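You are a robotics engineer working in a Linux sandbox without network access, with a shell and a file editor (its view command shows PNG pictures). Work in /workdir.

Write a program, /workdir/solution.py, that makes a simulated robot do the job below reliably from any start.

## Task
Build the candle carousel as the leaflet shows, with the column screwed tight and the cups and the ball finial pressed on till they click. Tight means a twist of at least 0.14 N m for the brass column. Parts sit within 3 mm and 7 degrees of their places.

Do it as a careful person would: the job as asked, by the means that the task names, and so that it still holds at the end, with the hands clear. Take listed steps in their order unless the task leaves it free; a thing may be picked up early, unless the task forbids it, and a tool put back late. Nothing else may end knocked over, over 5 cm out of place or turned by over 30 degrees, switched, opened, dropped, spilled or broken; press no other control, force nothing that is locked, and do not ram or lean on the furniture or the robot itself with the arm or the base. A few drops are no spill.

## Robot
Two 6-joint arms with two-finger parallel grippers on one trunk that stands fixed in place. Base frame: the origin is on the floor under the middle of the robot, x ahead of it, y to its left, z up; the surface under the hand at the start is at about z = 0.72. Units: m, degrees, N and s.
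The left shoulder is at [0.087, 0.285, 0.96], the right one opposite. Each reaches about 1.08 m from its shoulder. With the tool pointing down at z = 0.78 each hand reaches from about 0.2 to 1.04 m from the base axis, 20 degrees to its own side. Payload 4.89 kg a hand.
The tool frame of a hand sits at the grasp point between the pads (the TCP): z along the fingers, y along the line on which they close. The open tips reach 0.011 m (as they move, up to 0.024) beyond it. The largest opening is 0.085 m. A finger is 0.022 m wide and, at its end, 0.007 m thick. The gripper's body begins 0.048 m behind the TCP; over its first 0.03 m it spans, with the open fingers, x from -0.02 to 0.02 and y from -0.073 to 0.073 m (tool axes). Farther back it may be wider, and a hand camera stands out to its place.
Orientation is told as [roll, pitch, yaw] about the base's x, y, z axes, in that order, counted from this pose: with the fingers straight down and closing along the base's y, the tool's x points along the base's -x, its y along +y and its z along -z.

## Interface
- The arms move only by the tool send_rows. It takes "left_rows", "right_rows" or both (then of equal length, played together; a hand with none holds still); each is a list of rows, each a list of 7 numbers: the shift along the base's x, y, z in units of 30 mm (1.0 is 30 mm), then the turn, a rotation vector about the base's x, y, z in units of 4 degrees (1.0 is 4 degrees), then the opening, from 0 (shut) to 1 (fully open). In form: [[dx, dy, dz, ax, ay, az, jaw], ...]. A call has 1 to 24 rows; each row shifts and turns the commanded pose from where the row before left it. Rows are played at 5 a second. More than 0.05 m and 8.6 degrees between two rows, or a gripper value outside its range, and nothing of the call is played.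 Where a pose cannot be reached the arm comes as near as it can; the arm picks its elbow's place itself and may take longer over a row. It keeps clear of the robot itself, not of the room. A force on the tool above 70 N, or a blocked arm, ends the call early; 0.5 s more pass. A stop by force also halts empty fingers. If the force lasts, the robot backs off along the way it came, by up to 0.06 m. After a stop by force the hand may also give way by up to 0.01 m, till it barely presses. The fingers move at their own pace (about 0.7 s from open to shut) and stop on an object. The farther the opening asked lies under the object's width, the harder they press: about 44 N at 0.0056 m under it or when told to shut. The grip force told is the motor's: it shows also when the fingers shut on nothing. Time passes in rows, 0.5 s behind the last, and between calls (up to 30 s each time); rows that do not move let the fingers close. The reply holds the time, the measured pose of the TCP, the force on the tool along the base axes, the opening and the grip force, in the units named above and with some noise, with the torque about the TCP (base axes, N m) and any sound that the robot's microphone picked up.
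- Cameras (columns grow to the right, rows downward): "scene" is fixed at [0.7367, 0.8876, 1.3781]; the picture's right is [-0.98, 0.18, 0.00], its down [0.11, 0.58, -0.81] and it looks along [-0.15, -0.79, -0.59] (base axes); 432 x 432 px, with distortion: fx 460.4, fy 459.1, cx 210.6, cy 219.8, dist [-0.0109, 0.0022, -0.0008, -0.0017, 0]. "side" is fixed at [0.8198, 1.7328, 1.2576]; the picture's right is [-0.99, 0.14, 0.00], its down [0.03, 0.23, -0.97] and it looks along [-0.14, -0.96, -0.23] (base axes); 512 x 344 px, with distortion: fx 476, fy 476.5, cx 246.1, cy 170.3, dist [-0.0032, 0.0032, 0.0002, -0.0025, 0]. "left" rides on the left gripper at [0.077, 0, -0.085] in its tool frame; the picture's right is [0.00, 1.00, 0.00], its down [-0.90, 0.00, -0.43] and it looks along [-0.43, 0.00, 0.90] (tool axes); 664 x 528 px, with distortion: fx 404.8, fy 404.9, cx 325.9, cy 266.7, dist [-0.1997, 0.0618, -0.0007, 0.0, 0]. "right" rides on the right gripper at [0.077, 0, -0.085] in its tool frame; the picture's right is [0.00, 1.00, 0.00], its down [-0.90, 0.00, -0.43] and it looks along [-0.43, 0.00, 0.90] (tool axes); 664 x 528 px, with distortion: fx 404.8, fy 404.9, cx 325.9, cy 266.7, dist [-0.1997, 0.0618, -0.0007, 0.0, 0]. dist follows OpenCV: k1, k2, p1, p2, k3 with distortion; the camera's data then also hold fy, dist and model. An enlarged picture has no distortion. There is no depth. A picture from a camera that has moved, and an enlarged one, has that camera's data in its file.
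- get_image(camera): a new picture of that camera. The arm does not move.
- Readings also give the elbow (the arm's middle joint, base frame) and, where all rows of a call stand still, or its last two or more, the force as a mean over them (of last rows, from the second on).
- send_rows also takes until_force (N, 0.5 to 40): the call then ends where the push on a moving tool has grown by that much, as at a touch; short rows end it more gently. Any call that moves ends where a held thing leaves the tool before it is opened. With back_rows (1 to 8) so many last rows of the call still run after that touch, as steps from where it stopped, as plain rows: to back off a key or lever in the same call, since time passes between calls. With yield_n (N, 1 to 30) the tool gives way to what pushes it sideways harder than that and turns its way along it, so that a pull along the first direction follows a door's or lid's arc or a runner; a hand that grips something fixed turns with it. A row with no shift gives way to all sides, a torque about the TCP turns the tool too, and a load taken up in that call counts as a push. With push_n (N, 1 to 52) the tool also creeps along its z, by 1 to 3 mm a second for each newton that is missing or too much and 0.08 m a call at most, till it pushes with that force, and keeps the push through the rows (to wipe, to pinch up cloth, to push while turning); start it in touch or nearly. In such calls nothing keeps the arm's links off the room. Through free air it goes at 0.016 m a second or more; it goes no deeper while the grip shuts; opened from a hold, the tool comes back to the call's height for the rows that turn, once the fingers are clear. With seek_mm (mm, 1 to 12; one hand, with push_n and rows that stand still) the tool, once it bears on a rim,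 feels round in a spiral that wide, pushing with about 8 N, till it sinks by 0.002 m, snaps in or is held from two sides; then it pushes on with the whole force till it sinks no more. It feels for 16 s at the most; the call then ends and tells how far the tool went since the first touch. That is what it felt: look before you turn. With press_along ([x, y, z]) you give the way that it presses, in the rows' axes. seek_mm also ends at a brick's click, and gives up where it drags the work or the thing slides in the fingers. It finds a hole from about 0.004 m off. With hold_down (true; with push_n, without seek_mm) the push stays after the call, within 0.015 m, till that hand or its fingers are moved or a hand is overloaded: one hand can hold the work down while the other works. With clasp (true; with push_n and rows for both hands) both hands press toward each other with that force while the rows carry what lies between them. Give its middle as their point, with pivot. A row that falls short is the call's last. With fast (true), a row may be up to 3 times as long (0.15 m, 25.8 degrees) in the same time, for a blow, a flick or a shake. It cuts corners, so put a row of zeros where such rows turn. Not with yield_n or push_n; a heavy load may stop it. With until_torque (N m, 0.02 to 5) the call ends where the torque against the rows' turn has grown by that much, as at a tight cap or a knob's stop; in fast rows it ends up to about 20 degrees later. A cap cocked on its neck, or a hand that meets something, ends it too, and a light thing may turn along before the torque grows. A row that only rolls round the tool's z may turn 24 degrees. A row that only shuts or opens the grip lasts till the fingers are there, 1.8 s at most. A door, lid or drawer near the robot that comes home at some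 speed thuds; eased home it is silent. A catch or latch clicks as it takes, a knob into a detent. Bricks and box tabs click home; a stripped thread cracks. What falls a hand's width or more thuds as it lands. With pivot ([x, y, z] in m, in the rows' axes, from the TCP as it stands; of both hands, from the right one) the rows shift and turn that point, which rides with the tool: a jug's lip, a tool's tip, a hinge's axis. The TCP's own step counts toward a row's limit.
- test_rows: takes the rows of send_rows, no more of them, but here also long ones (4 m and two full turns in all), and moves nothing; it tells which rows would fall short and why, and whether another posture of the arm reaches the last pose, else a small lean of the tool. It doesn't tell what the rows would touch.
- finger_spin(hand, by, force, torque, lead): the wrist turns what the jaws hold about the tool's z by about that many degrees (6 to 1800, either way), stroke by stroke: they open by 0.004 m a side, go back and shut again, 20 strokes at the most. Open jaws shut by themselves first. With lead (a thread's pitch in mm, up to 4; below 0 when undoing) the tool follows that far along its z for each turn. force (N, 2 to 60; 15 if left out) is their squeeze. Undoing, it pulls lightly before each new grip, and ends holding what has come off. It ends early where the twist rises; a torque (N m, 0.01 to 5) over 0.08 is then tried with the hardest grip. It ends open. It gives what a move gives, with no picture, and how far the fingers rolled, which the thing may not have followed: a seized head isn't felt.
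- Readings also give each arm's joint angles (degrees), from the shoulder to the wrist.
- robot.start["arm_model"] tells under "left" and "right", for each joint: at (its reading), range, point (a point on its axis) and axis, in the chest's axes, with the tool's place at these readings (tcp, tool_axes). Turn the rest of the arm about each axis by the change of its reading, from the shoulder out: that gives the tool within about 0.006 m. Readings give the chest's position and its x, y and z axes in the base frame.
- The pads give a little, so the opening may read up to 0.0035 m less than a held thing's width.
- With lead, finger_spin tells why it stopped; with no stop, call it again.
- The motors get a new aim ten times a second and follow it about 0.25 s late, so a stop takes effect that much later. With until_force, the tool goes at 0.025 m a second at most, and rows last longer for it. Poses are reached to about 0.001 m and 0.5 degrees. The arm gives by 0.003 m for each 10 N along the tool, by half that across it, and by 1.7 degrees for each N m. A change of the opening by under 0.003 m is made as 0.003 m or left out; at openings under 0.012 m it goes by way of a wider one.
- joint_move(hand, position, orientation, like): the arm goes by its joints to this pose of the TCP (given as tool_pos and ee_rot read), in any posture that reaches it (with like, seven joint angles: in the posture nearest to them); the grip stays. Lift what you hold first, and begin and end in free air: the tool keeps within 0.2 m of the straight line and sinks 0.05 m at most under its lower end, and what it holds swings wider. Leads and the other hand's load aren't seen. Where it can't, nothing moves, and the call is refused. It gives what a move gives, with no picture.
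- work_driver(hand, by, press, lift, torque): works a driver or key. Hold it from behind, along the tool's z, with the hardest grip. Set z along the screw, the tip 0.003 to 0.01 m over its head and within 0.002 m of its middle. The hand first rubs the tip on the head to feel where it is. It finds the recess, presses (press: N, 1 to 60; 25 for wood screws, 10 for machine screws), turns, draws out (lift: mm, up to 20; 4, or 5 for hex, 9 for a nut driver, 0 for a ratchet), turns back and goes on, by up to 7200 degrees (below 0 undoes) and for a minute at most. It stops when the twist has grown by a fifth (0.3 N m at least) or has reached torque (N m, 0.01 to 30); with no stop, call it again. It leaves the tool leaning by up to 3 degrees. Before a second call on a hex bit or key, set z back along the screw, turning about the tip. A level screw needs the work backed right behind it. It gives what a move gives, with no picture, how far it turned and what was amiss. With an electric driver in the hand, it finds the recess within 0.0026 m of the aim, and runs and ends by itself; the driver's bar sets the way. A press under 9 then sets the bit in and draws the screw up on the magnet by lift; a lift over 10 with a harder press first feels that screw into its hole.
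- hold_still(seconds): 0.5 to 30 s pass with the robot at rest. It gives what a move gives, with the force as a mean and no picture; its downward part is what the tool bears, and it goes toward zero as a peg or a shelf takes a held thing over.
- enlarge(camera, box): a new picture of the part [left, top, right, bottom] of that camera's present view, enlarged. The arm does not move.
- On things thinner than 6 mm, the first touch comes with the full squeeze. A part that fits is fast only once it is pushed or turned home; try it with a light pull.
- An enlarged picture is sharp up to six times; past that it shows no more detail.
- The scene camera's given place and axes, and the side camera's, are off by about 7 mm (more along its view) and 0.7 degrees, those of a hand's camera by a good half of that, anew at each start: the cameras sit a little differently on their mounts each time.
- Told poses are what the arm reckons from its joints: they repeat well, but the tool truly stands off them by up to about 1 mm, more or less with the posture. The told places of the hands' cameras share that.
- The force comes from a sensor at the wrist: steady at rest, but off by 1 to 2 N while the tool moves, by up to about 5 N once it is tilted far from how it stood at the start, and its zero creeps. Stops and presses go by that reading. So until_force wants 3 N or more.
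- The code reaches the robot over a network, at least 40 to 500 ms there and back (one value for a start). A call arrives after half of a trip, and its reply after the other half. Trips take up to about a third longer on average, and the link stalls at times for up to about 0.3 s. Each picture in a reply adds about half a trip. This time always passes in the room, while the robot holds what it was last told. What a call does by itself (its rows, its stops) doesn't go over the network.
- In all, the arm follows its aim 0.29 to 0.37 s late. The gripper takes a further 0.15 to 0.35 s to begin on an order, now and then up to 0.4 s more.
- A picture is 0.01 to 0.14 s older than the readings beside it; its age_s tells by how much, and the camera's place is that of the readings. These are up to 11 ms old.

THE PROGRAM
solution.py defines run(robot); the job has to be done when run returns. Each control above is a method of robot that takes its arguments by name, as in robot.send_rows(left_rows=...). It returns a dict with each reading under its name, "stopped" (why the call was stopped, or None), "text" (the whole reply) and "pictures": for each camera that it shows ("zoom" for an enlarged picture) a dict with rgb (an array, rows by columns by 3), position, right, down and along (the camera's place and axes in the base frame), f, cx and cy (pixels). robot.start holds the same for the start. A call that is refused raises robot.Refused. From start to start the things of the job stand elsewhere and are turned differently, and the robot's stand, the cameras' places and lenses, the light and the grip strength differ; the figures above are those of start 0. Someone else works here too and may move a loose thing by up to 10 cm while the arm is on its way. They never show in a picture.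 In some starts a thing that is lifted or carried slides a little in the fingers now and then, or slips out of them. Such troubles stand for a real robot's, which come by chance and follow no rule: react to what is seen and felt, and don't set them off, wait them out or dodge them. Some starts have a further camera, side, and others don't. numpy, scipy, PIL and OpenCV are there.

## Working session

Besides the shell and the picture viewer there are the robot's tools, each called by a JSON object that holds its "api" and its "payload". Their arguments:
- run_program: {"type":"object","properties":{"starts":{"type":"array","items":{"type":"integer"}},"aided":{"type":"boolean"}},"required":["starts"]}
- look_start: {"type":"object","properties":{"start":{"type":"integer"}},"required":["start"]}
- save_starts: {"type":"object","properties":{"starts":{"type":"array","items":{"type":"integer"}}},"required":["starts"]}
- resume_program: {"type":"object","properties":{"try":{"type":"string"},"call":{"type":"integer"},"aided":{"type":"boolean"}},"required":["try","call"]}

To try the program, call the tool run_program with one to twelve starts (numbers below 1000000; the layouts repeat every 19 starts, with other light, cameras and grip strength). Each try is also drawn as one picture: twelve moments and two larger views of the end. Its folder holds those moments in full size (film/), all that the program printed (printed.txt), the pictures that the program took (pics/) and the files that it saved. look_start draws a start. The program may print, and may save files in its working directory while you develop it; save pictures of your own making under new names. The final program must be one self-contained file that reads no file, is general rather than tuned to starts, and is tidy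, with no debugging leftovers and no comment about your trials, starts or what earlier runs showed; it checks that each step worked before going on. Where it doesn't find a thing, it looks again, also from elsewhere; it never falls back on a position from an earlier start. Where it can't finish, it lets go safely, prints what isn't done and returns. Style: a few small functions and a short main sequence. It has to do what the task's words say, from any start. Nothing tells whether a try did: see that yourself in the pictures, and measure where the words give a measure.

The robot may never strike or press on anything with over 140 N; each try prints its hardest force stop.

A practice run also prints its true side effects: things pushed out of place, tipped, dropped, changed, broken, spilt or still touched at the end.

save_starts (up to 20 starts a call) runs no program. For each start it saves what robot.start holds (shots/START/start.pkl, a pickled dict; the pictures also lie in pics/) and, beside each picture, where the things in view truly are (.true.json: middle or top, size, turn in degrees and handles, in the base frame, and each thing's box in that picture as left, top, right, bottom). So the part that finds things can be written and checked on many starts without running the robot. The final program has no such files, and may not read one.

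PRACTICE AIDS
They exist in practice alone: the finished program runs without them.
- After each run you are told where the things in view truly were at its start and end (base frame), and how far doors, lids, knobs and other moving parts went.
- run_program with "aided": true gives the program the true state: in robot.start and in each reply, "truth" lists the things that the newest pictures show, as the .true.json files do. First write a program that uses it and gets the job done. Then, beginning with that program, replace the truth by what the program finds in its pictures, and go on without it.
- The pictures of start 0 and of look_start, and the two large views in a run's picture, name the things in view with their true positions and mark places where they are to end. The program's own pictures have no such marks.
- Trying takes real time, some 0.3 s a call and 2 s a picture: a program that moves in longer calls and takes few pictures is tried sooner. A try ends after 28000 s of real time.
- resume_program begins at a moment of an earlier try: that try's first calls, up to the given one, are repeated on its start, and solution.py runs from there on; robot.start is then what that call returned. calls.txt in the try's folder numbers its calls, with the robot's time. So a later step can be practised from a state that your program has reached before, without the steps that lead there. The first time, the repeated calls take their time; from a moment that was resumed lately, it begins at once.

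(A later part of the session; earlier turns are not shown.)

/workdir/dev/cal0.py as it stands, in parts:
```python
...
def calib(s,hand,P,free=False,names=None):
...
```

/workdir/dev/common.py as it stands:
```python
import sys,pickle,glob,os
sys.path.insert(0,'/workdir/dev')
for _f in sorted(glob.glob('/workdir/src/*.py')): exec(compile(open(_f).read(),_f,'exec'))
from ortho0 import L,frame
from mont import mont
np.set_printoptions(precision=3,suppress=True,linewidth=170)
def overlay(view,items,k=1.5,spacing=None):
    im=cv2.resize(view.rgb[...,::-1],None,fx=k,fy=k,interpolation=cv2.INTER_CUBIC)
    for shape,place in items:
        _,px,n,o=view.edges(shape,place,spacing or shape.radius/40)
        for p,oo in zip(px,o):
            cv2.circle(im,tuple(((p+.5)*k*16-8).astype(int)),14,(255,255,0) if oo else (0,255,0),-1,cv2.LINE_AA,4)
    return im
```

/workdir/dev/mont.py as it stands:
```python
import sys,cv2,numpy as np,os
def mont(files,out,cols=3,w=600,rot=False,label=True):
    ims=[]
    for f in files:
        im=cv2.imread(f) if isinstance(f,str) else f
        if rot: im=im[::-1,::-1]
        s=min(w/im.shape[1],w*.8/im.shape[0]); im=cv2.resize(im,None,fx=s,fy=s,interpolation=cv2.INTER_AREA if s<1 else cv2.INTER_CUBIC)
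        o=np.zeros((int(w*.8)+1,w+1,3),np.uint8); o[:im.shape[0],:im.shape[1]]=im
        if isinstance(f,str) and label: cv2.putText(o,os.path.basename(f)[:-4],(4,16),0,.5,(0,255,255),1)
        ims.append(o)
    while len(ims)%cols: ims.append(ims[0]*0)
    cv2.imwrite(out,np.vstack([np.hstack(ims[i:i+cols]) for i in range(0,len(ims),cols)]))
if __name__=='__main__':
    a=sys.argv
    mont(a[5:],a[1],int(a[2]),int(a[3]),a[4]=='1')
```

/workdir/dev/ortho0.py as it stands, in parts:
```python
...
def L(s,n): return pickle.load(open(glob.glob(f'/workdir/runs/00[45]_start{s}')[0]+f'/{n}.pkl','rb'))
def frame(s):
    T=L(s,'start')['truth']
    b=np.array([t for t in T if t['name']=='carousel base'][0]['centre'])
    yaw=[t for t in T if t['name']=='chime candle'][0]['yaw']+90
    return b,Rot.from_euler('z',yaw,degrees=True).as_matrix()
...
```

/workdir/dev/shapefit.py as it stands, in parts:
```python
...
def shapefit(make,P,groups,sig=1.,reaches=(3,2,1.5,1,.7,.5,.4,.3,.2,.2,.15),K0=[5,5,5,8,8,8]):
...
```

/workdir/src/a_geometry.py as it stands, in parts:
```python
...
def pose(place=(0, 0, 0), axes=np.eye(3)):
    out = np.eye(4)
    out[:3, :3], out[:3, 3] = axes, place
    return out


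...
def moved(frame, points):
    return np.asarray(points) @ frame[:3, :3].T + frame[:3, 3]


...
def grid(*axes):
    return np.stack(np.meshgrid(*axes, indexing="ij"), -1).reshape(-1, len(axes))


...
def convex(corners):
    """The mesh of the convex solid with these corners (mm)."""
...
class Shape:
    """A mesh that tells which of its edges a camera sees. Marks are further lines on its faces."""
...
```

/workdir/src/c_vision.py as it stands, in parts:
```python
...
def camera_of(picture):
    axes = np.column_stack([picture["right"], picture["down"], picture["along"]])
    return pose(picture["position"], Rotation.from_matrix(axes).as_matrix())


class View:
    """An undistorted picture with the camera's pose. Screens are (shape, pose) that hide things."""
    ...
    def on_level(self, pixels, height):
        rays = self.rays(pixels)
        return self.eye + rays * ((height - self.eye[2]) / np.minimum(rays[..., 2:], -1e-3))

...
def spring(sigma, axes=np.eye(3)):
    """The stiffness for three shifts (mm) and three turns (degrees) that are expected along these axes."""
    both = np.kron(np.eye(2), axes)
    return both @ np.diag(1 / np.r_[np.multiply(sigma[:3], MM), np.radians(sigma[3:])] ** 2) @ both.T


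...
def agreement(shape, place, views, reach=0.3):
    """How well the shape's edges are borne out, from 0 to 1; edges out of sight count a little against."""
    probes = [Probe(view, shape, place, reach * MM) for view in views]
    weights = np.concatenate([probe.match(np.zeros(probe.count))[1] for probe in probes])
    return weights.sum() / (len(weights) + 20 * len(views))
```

View /workdir/start0/pics/000_scene.png

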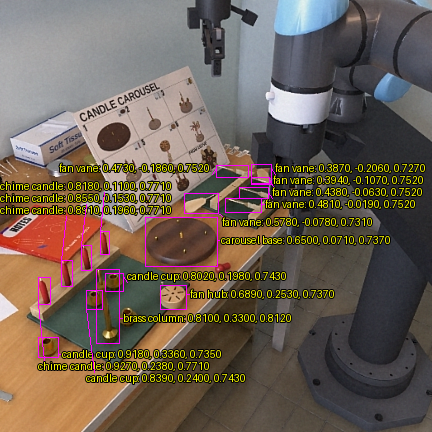

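View /workdir/v/or0.jpg

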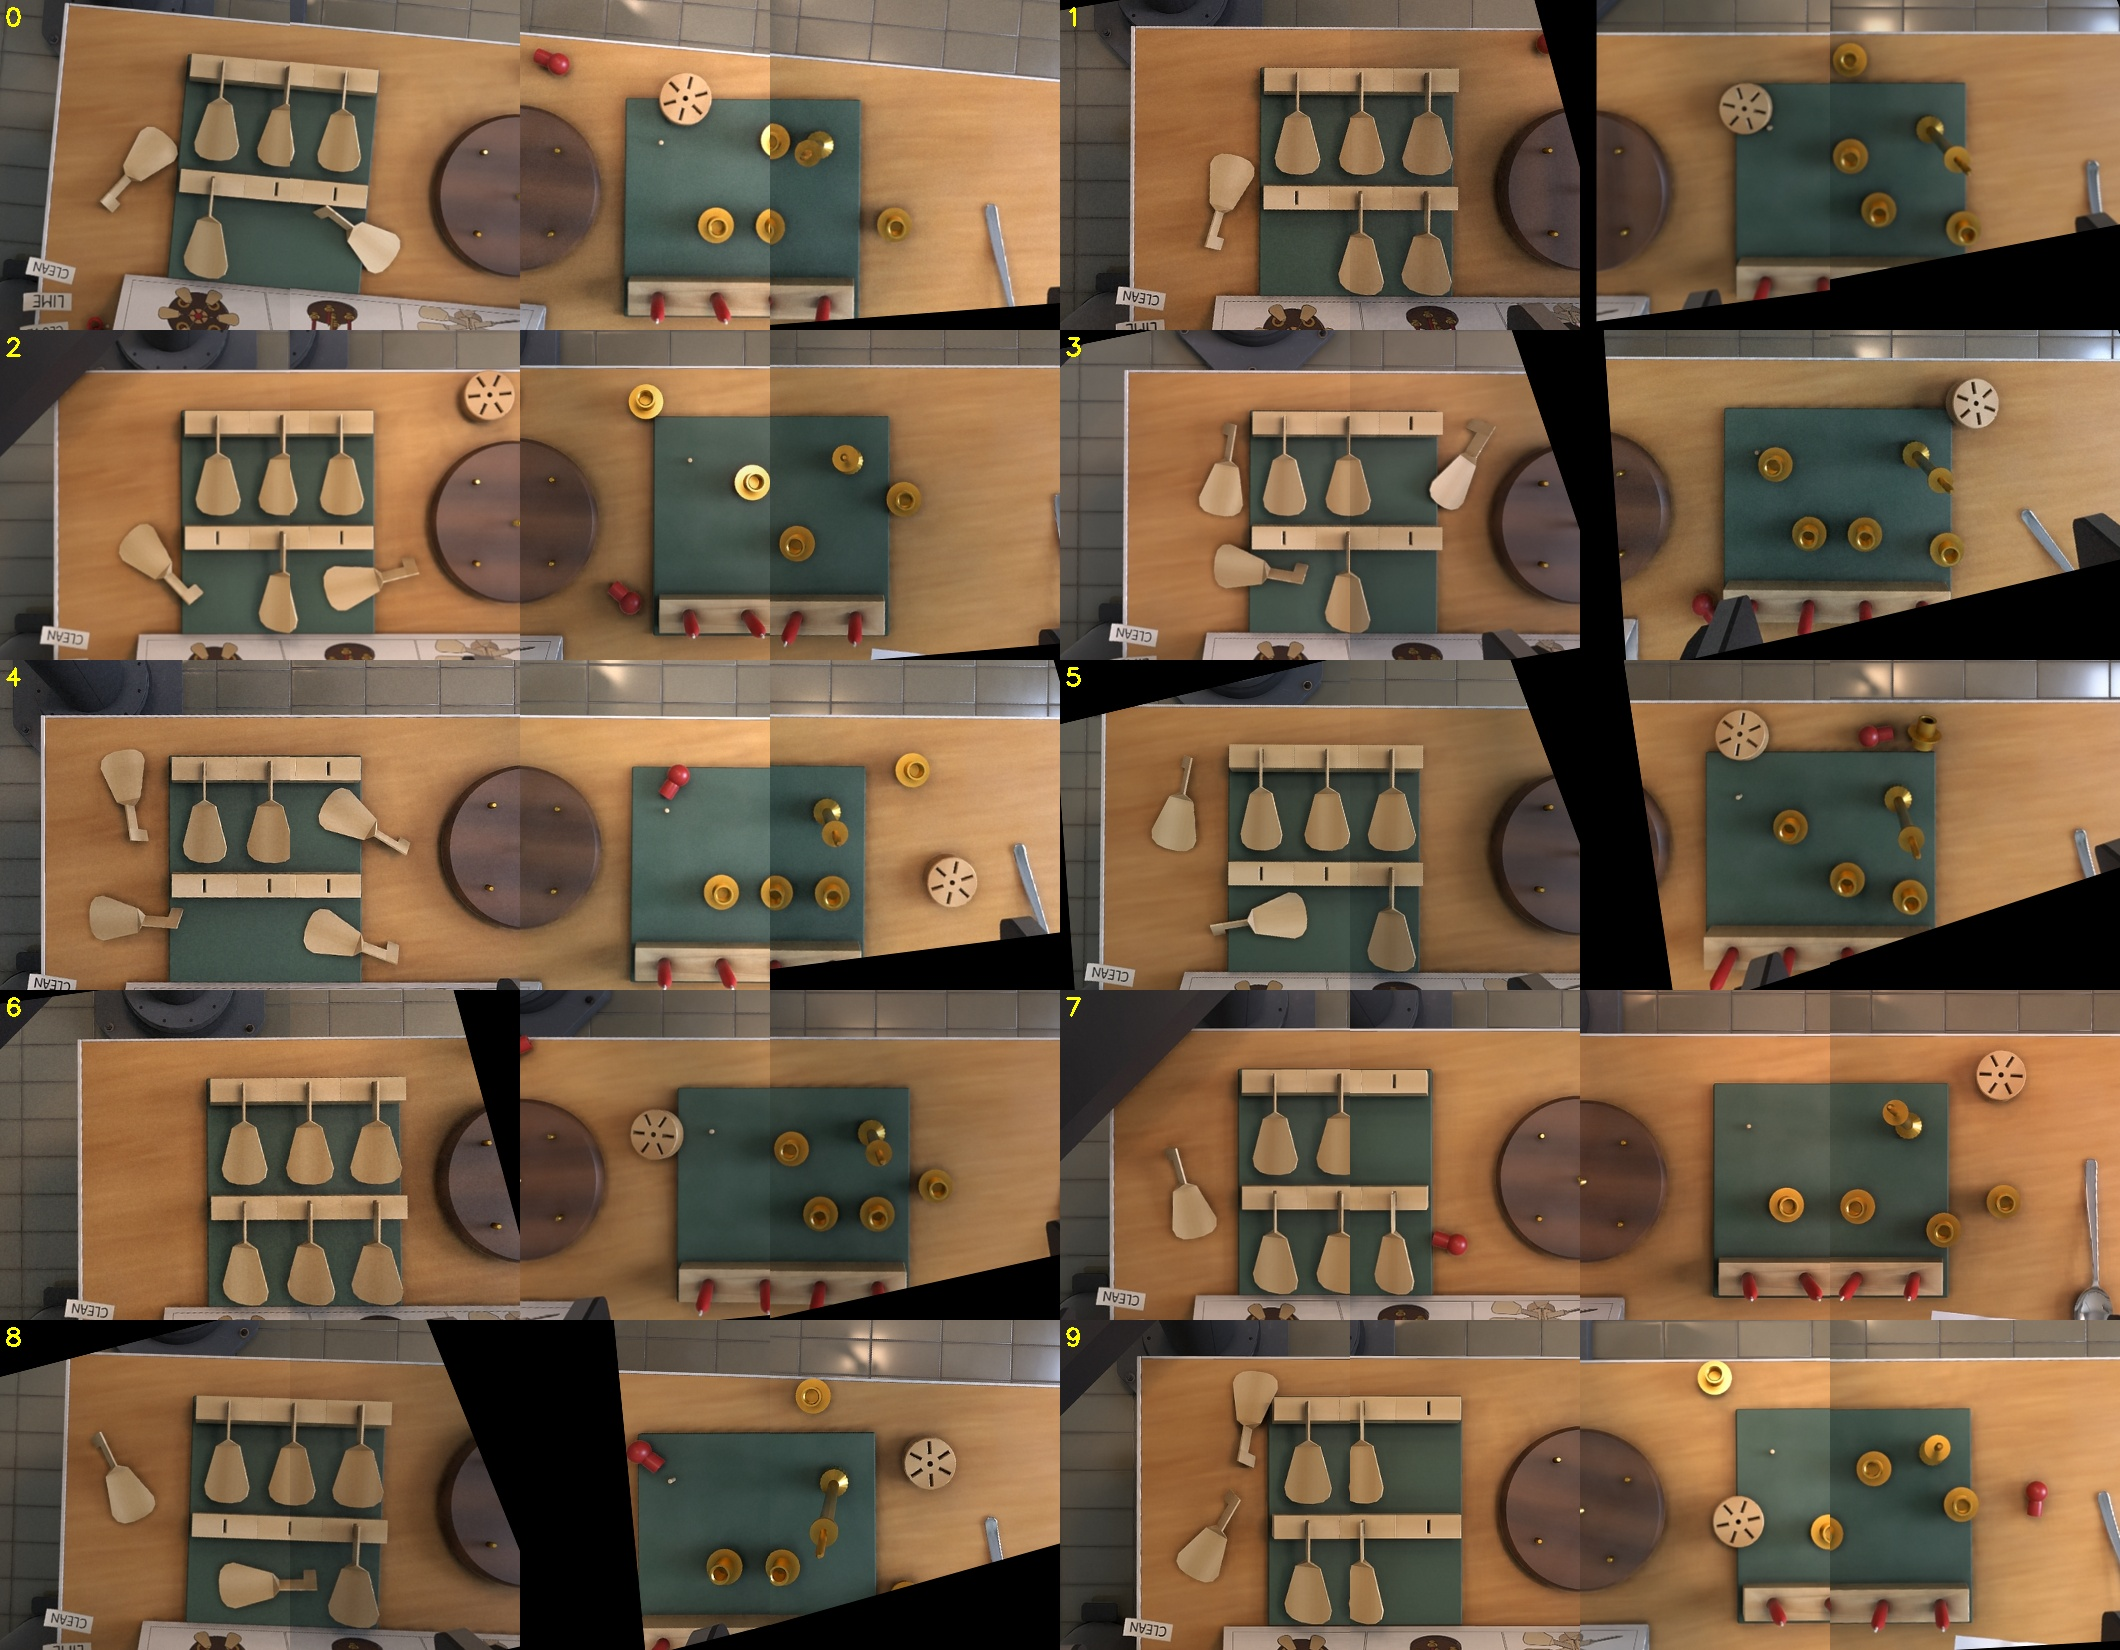

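```bash
cd /workdir/dev && cat > corall.py <<'E'
from cal0 import *
P=[82,15,78,20,56.57,29,2.9,34,3,1.1,1]; out={}
for s in range(19):
    for h in ('left','right'):
        v,sh,pl,cor,Q=calib(s,h,P); out[s,h]=cor,pl
pickle.dump(out,open('corall.pkl','wb'))
E
python corall.py | awk 'NR%4==1' ; python - <<'E'
import sys; sys.path.insert(0,'/workdir/dev')
from common import *
mont([L(7,n)['rgb'][...,::-1] for n in ('s0','s1','s2','s3')]+[L(s,'start')['pictures'][c]['rgb'][...,::-1] for s,c in ((7,'right'),(7,'left'),(7,'scene'),(0,'side'),(16,'scene'))],'/workdir/v/a.jpg',3,600)
E
```

```text
0 left base [-1.42 -0.55 -0.74] -1.35 cor [0.69 0.83 4.3 ] [ 0.1  -0.39  0.67] agree 0.47 [0.12 0.15 0.13] 
2 left base [-0.17 -0.28  0.51] 0.9 cor [0.86 1.73 3.6 ] [ 0.39  0.68 -0.81] agree 0.45 [0.13 0.14 0.12] 
4 left base [0.   0.35 0.12] -0.07 cor [-0.31  0.35 -2.97] [-0.17  0.42 -0.43] agree 0.47 [0.11 0.15 0.13] 
6 left base [ 0.9  -0.7   0.12] 0.3 cor [ 1.55  5.17 -5.28] [ 0.52  0.21 -0.57] agree 0.43 [0.12 0.16 0.13] 
8 left base [ 0.03 -0.27  0.02] 0.14 cor [0.74 1.88 9.94] [ 0.36  0.12 -0.19] agree 0.46 [0.12 0.13 0.11] 
10 left base [ 0.1   0.7  -0.41] 0.23 cor [-2.83  0.29  4.4 ] [-0.15 -0.15 -0.01] agree 0.47 [0.12 0.14 0.13] 
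12 left base [0.11 0.24 0.46] 1.12 cor [-1.79  2.99 -2.33] [ 0.45  0.42 -0.86] agree 0.44 [0.11 0.14 0.12] 
14 left base [ 0.09  0.6  -0.03] 1.76 cor [-4.71 -1.09  4.38] [ 0.37  1.54 -1.44] agree 0.42 [0.14 0.15 0.13] 
16 left base [ 0.61  0.01 -3.05] -0.2 cor [ 0.83  0.38 -1.19] [0.63 0.15 0.25] agree 0.41 [0.28 0.14 0.13] 
18 left base [-0.16 -0.53  0.27] -0.46 cor [2.53 3.44 1.32] [ 0.27  0.34 -0.4 ] agree 0.45 [0.13 0.15 0.12] 
```

View /workdir/v/a.jpg

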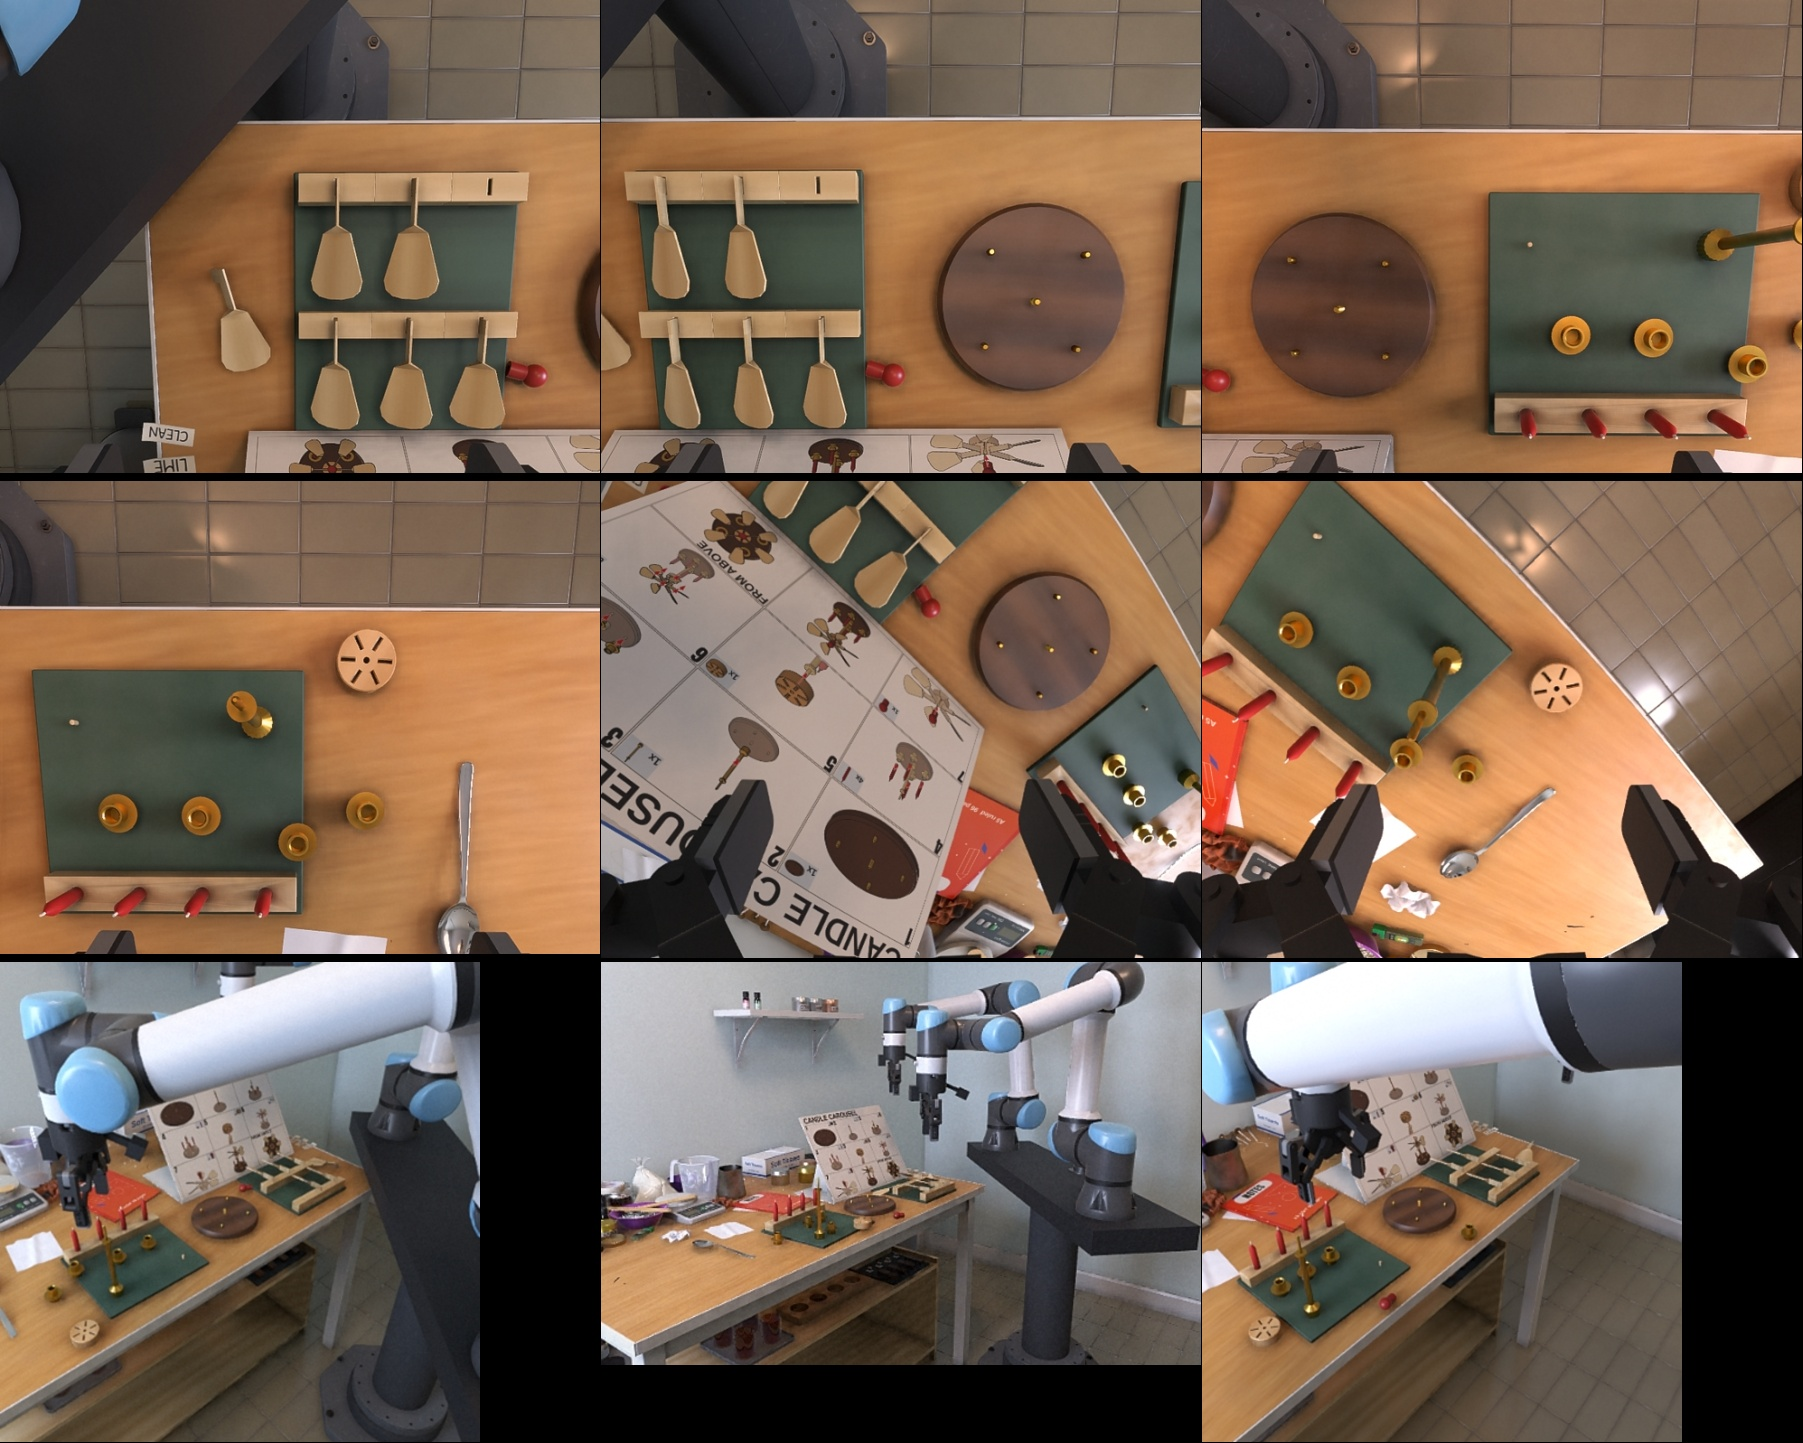

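```bash
cd /workdir/dev && cat > fix0.py <<'E'
from shapefit import *
CA=pickle.load(open('corall.pkl','rb'))
def SV(s,n):
    p=L(s,n); h=list(p['reading'])[0].split('_')[0]; return View(p,camera_of(p)@CA[s,h][0])
def RAW(s,h):
    p=dict(L(s,'start')['pictures'][h]); K=np.array([[p['f'],0,p['cx']],[0,p['f'],p['cy']],[0,0,1]])
    p['rgb']=cv2.undistort(p['rgb'],K,np.array(p['dist'])); return View(p,camera_of(p)@CA[s,h][0])
blk=lambda x,y,z:convex(grid(x,y,z))
if __name__=='__main__':
  ims=[]
  for s in (7,9):
    b,F=frame(s); B=pose([*CA[s,'left'][1][:2,3],.72],F)
    vt=lambda P:[blk((0,P[0]),(-P[1],P[1]),(0,8)),blk((P[2],P[3]),(-P[4],P[4]),(8,P[5])),blk((P[6],P[7]),(-P[4],P[4]),(8,P[5]))]
    g=B@pose([-.113,-.245,0])
    vs=[SV(s,n) for n in('s0','s1')]
    g=fit(Shape(vt([230,96,3,25,93,30,118,140])),g,vs,spring([20,20,.1,.01,.01,3]),(10,6,4,2))
    sh,pl,vs=shapefit(vt,[230,96,3,25,93,30,118,140],[(g,vs)],sig=3,reaches=(4,3,2,1.1,1.1,1,1,.7,.5),K0=[5,5,.1,.01,.01,3]); print(moved(inv(B),pl[0][:3,3]))
    if s==7: ims+=[overlay(v,[(sh,pl[0])],1) for _,v in vs]
    pt=lambda P:[blk((0,P[0]),(-P[1],P[1]),(0,8)),blk((P[2],P[3]),(P[4],P[5]),(8,P[6]))]
    g=B@pose([-.100,.25,0]); vs=[SV(s,n) for n in('s2','s3')]+[RAW(s,'left')]
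    P=[215,116,183,208,-112,112,28]
    g=fit(Shape(pt(P)),g,vs,spring([20,20,.1,.01,.01,3]),(10,6,4,2))
    sh,pl,vs=shapefit(pt,P,[(g,vs)],sig=3,reaches=(4,3,2,1.1,1.1,1,1,.7,.5),K0=[5,5,.1,.01,.01,3]); print(moved(inv(B),pl[0][:3,3]))
    if s==7: ims+=[overlay(v,[(sh,pl[0])],1) for _,v in vs[:2]]
    if s==7:
        v=SV(s,'s2'); print('peg',moved(inv(pl[0]),v.on_level([(1529-1202)*664/600*.985,245*664/600*.99],.74)))
        v=SV(s,'s0'); print(moved(inv(B),v.on_level([[250*1.107,431*1.107]],.72)));v=SV(s,'s1'); print(moved(inv(B),v.on_level([[461*1.107,430*1.107]],.72)))
        ims+=[RAW(s,'right').rgb[...,::-1]]
  mont(ims,'/workdir/v/a.jpg',3,664)
E
python fix0.py
```

```text
P [228.56  96.85   4.94  23.27  92.8   31.9  118.02 138.81]
shift [[0.2, 0.3, 0.2], [-0.2, -0.3, 0.0]]
[ 0.29  -0.128  0.72 ] [ -0.   -0.  -45.1]
[-0.11  -0.243 -0.   ]
P [ 214.9   117.71  183.49  209.69 -111.81  111.97   30.3 ]
shift [[0.5, -0.2, 0.1], [-0.5, 0.1, -0.2], [-0.0, 0.1, 0.1]]
[0.643 0.212 0.72 ] [ -0.   -0.  -44.7]
[-0.101  0.247  0.   ]
peg [ 0.043 -0.087  0.02 ]
[[ 0.122 -0.383  0.   ]]
[[0.124 0.039 0.   ]]
P [229.47  94.05   3.97  26.11  95.39  28.75 117.44 139.03]
shift [[0.2, -0.6, -0.1], [-0.2, 0.6, 0.1]]
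[ 0.337 -0.081  0.72 ] [  0.   -0.  -44.4]
[-0.111 -0.25  -0.   ]
P [ 216.82  117.62  183.89  209.68 -111.75  112.28   29.61]
shift [[-0.1, -0.1, 0.3], [-0.2, -0.7, -0.4], [0.3, 0.9, 0.2]]
[0.713 0.282 0.72 ] [ -0.   -0.  -45.2]
[-0.102  0.272  0.   ]
```

View /workdir/v/a.jpg

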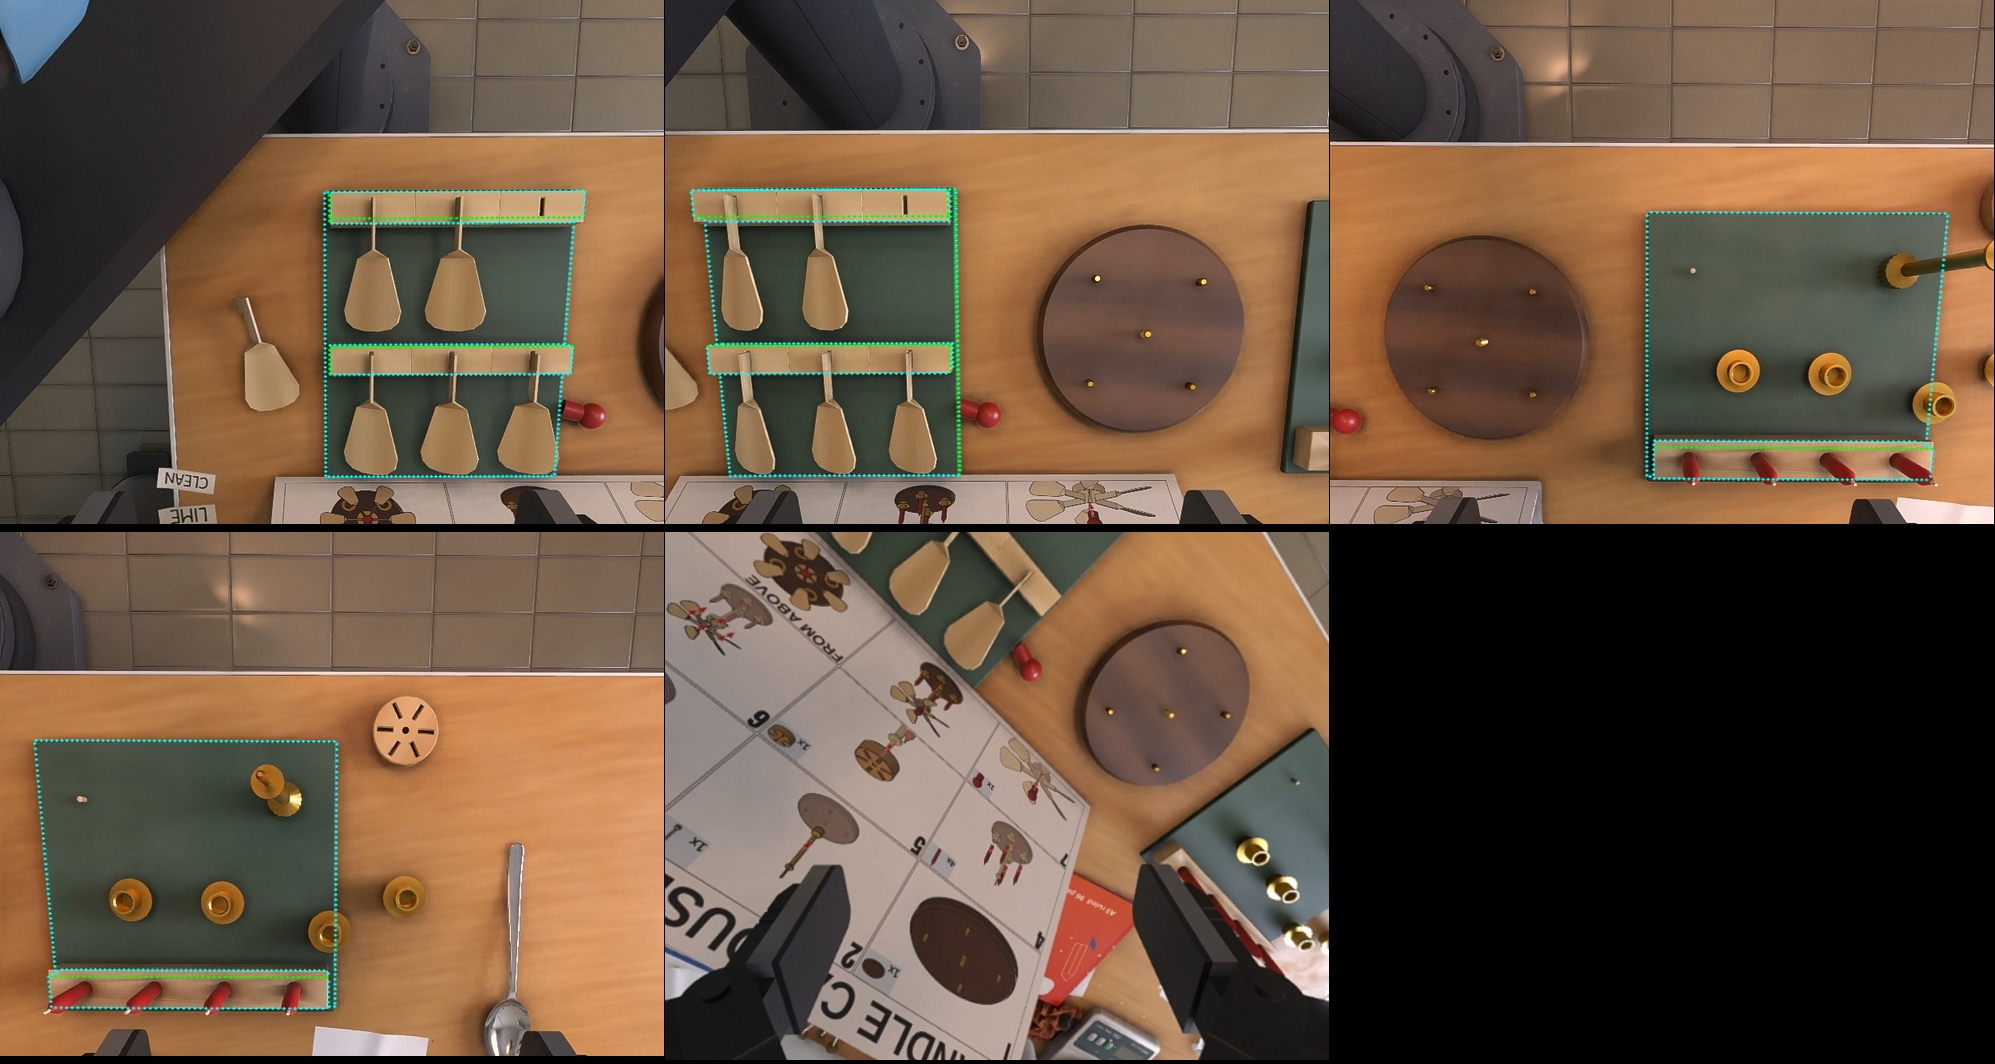

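```bash
cd /workdir/dev && cat > fix1.py <<'E'
from fix0 import *
def ST(s,c):
    p=dict(L(s,'start')['pictures'][c]); K=np.array([[p['f'],0,p['cx']],[0,p['f'],p['cy']],[0,0,1]])
    p['rgb']=cv2.undistort(p['rgb'],K,np.array(p['dist'])); return View(p,camera_of(p))
lf=lambda P:[convex([(x,y,z) for y in(-P[0],P[0]) for x,z in((0,2),(P[1]*np.cos(np.radians(P[2])),2+P[1]*np.sin(np.radians(P[2]))),(P[1]*np.cos(np.radians(P[2]))+1,1+P[1]*np.sin(np.radians(P[2]))),(1,1))])]
if __name__=='__main__':
  ims=[]
  for s in (0,7,9,12):
    b,F=frame(s); B=pose([*CA[s,'left'][1][:2,3],.72],F)
    vs=[SV(s,n) for n in('s0','s1','s2')]+[RAW(s,'right')]
    best=[]
    for lean in (50,55,60,65,70):
      for dy in (-.2,-.17,-.14):
        P=[210,320,lean]; sh=Shape(lf(P))
        g=fit(sh,B@pose([.125,dy,0]),vs,spring([20,20,.1,.01,.01,3]),(15,10,6,4,2,1)); best.append((agreement(sh,g,vs,1),lean,dy,g))
    a,lean,dy,g=max(best,key=lambda b:b[0]); print(s,a,lean)
    sh,pl,_=shapefit(lf,[210,320,lean],[(g,vs)],sig=5,reaches=(3,1.1,1.1,1.1,1.1,1),K0=[5,5,.1,.01,.01,3]); print(moved(inv(B),pl[0][:3,3]))
    ims+=[overlay(v,[(sh,pl[0])],1) for v in (vs[3],ST(s,'scene'))]
  mont(ims,'/workdir/v/a.jpg',4,500)
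E
python fix1.py
```

```text
0 0.45407524832379365 60
P [211.51 320.    60.1 ]
shift [[-0.1, -0.2, 0.0], [-0.1, 0.1, -0.1], [0.3, -0.2, 0.1], [-0.1, 0.3, -0.1]]
[ 0.609 -0.135  0.72 ] [ -0.   -0.  -44.8]
[ 0.101 -0.183  0.   ]
7 0.4972157859957579 60
P [211.28 319.29  60.14]
shift [[-0.2, 0.1, -0.1], [0.1, 0.1, -0.0], [-0.3, 0.2, -0.1], [0.4, -0.4, 0.1]]
[ 0.503 -0.241  0.72 ] [ -0.   -0.  -45.1]
[ 0.121 -0.173  0.   ]
9 0.4958476121675868 60
P [212.09 319.25  59.97]
shift [[0.1, -0.3, 0.1], [-0.3, 0.1, -0.1], [-0.0, -0.0, 0.0], [0.2, 0.1, -0.0]]
[ 0.575 -0.169  0.72 ] [  0.   -0.  -44.6]
[ 0.119 -0.145  0.   ]
12 0.4532671695398145 60
P [210.36 320.    59.17]
shift [[-0.2, 0.2, -0.1], [-0.0, 0.3, -0.1], [-0.0, 0.0, -0.0], [0.2, -0.5, 0.2]]
[ 0.646 -0.172  0.72 ] [ -0.    0.  -44.9]
[ 0.109 -0.152  0.   ]
```

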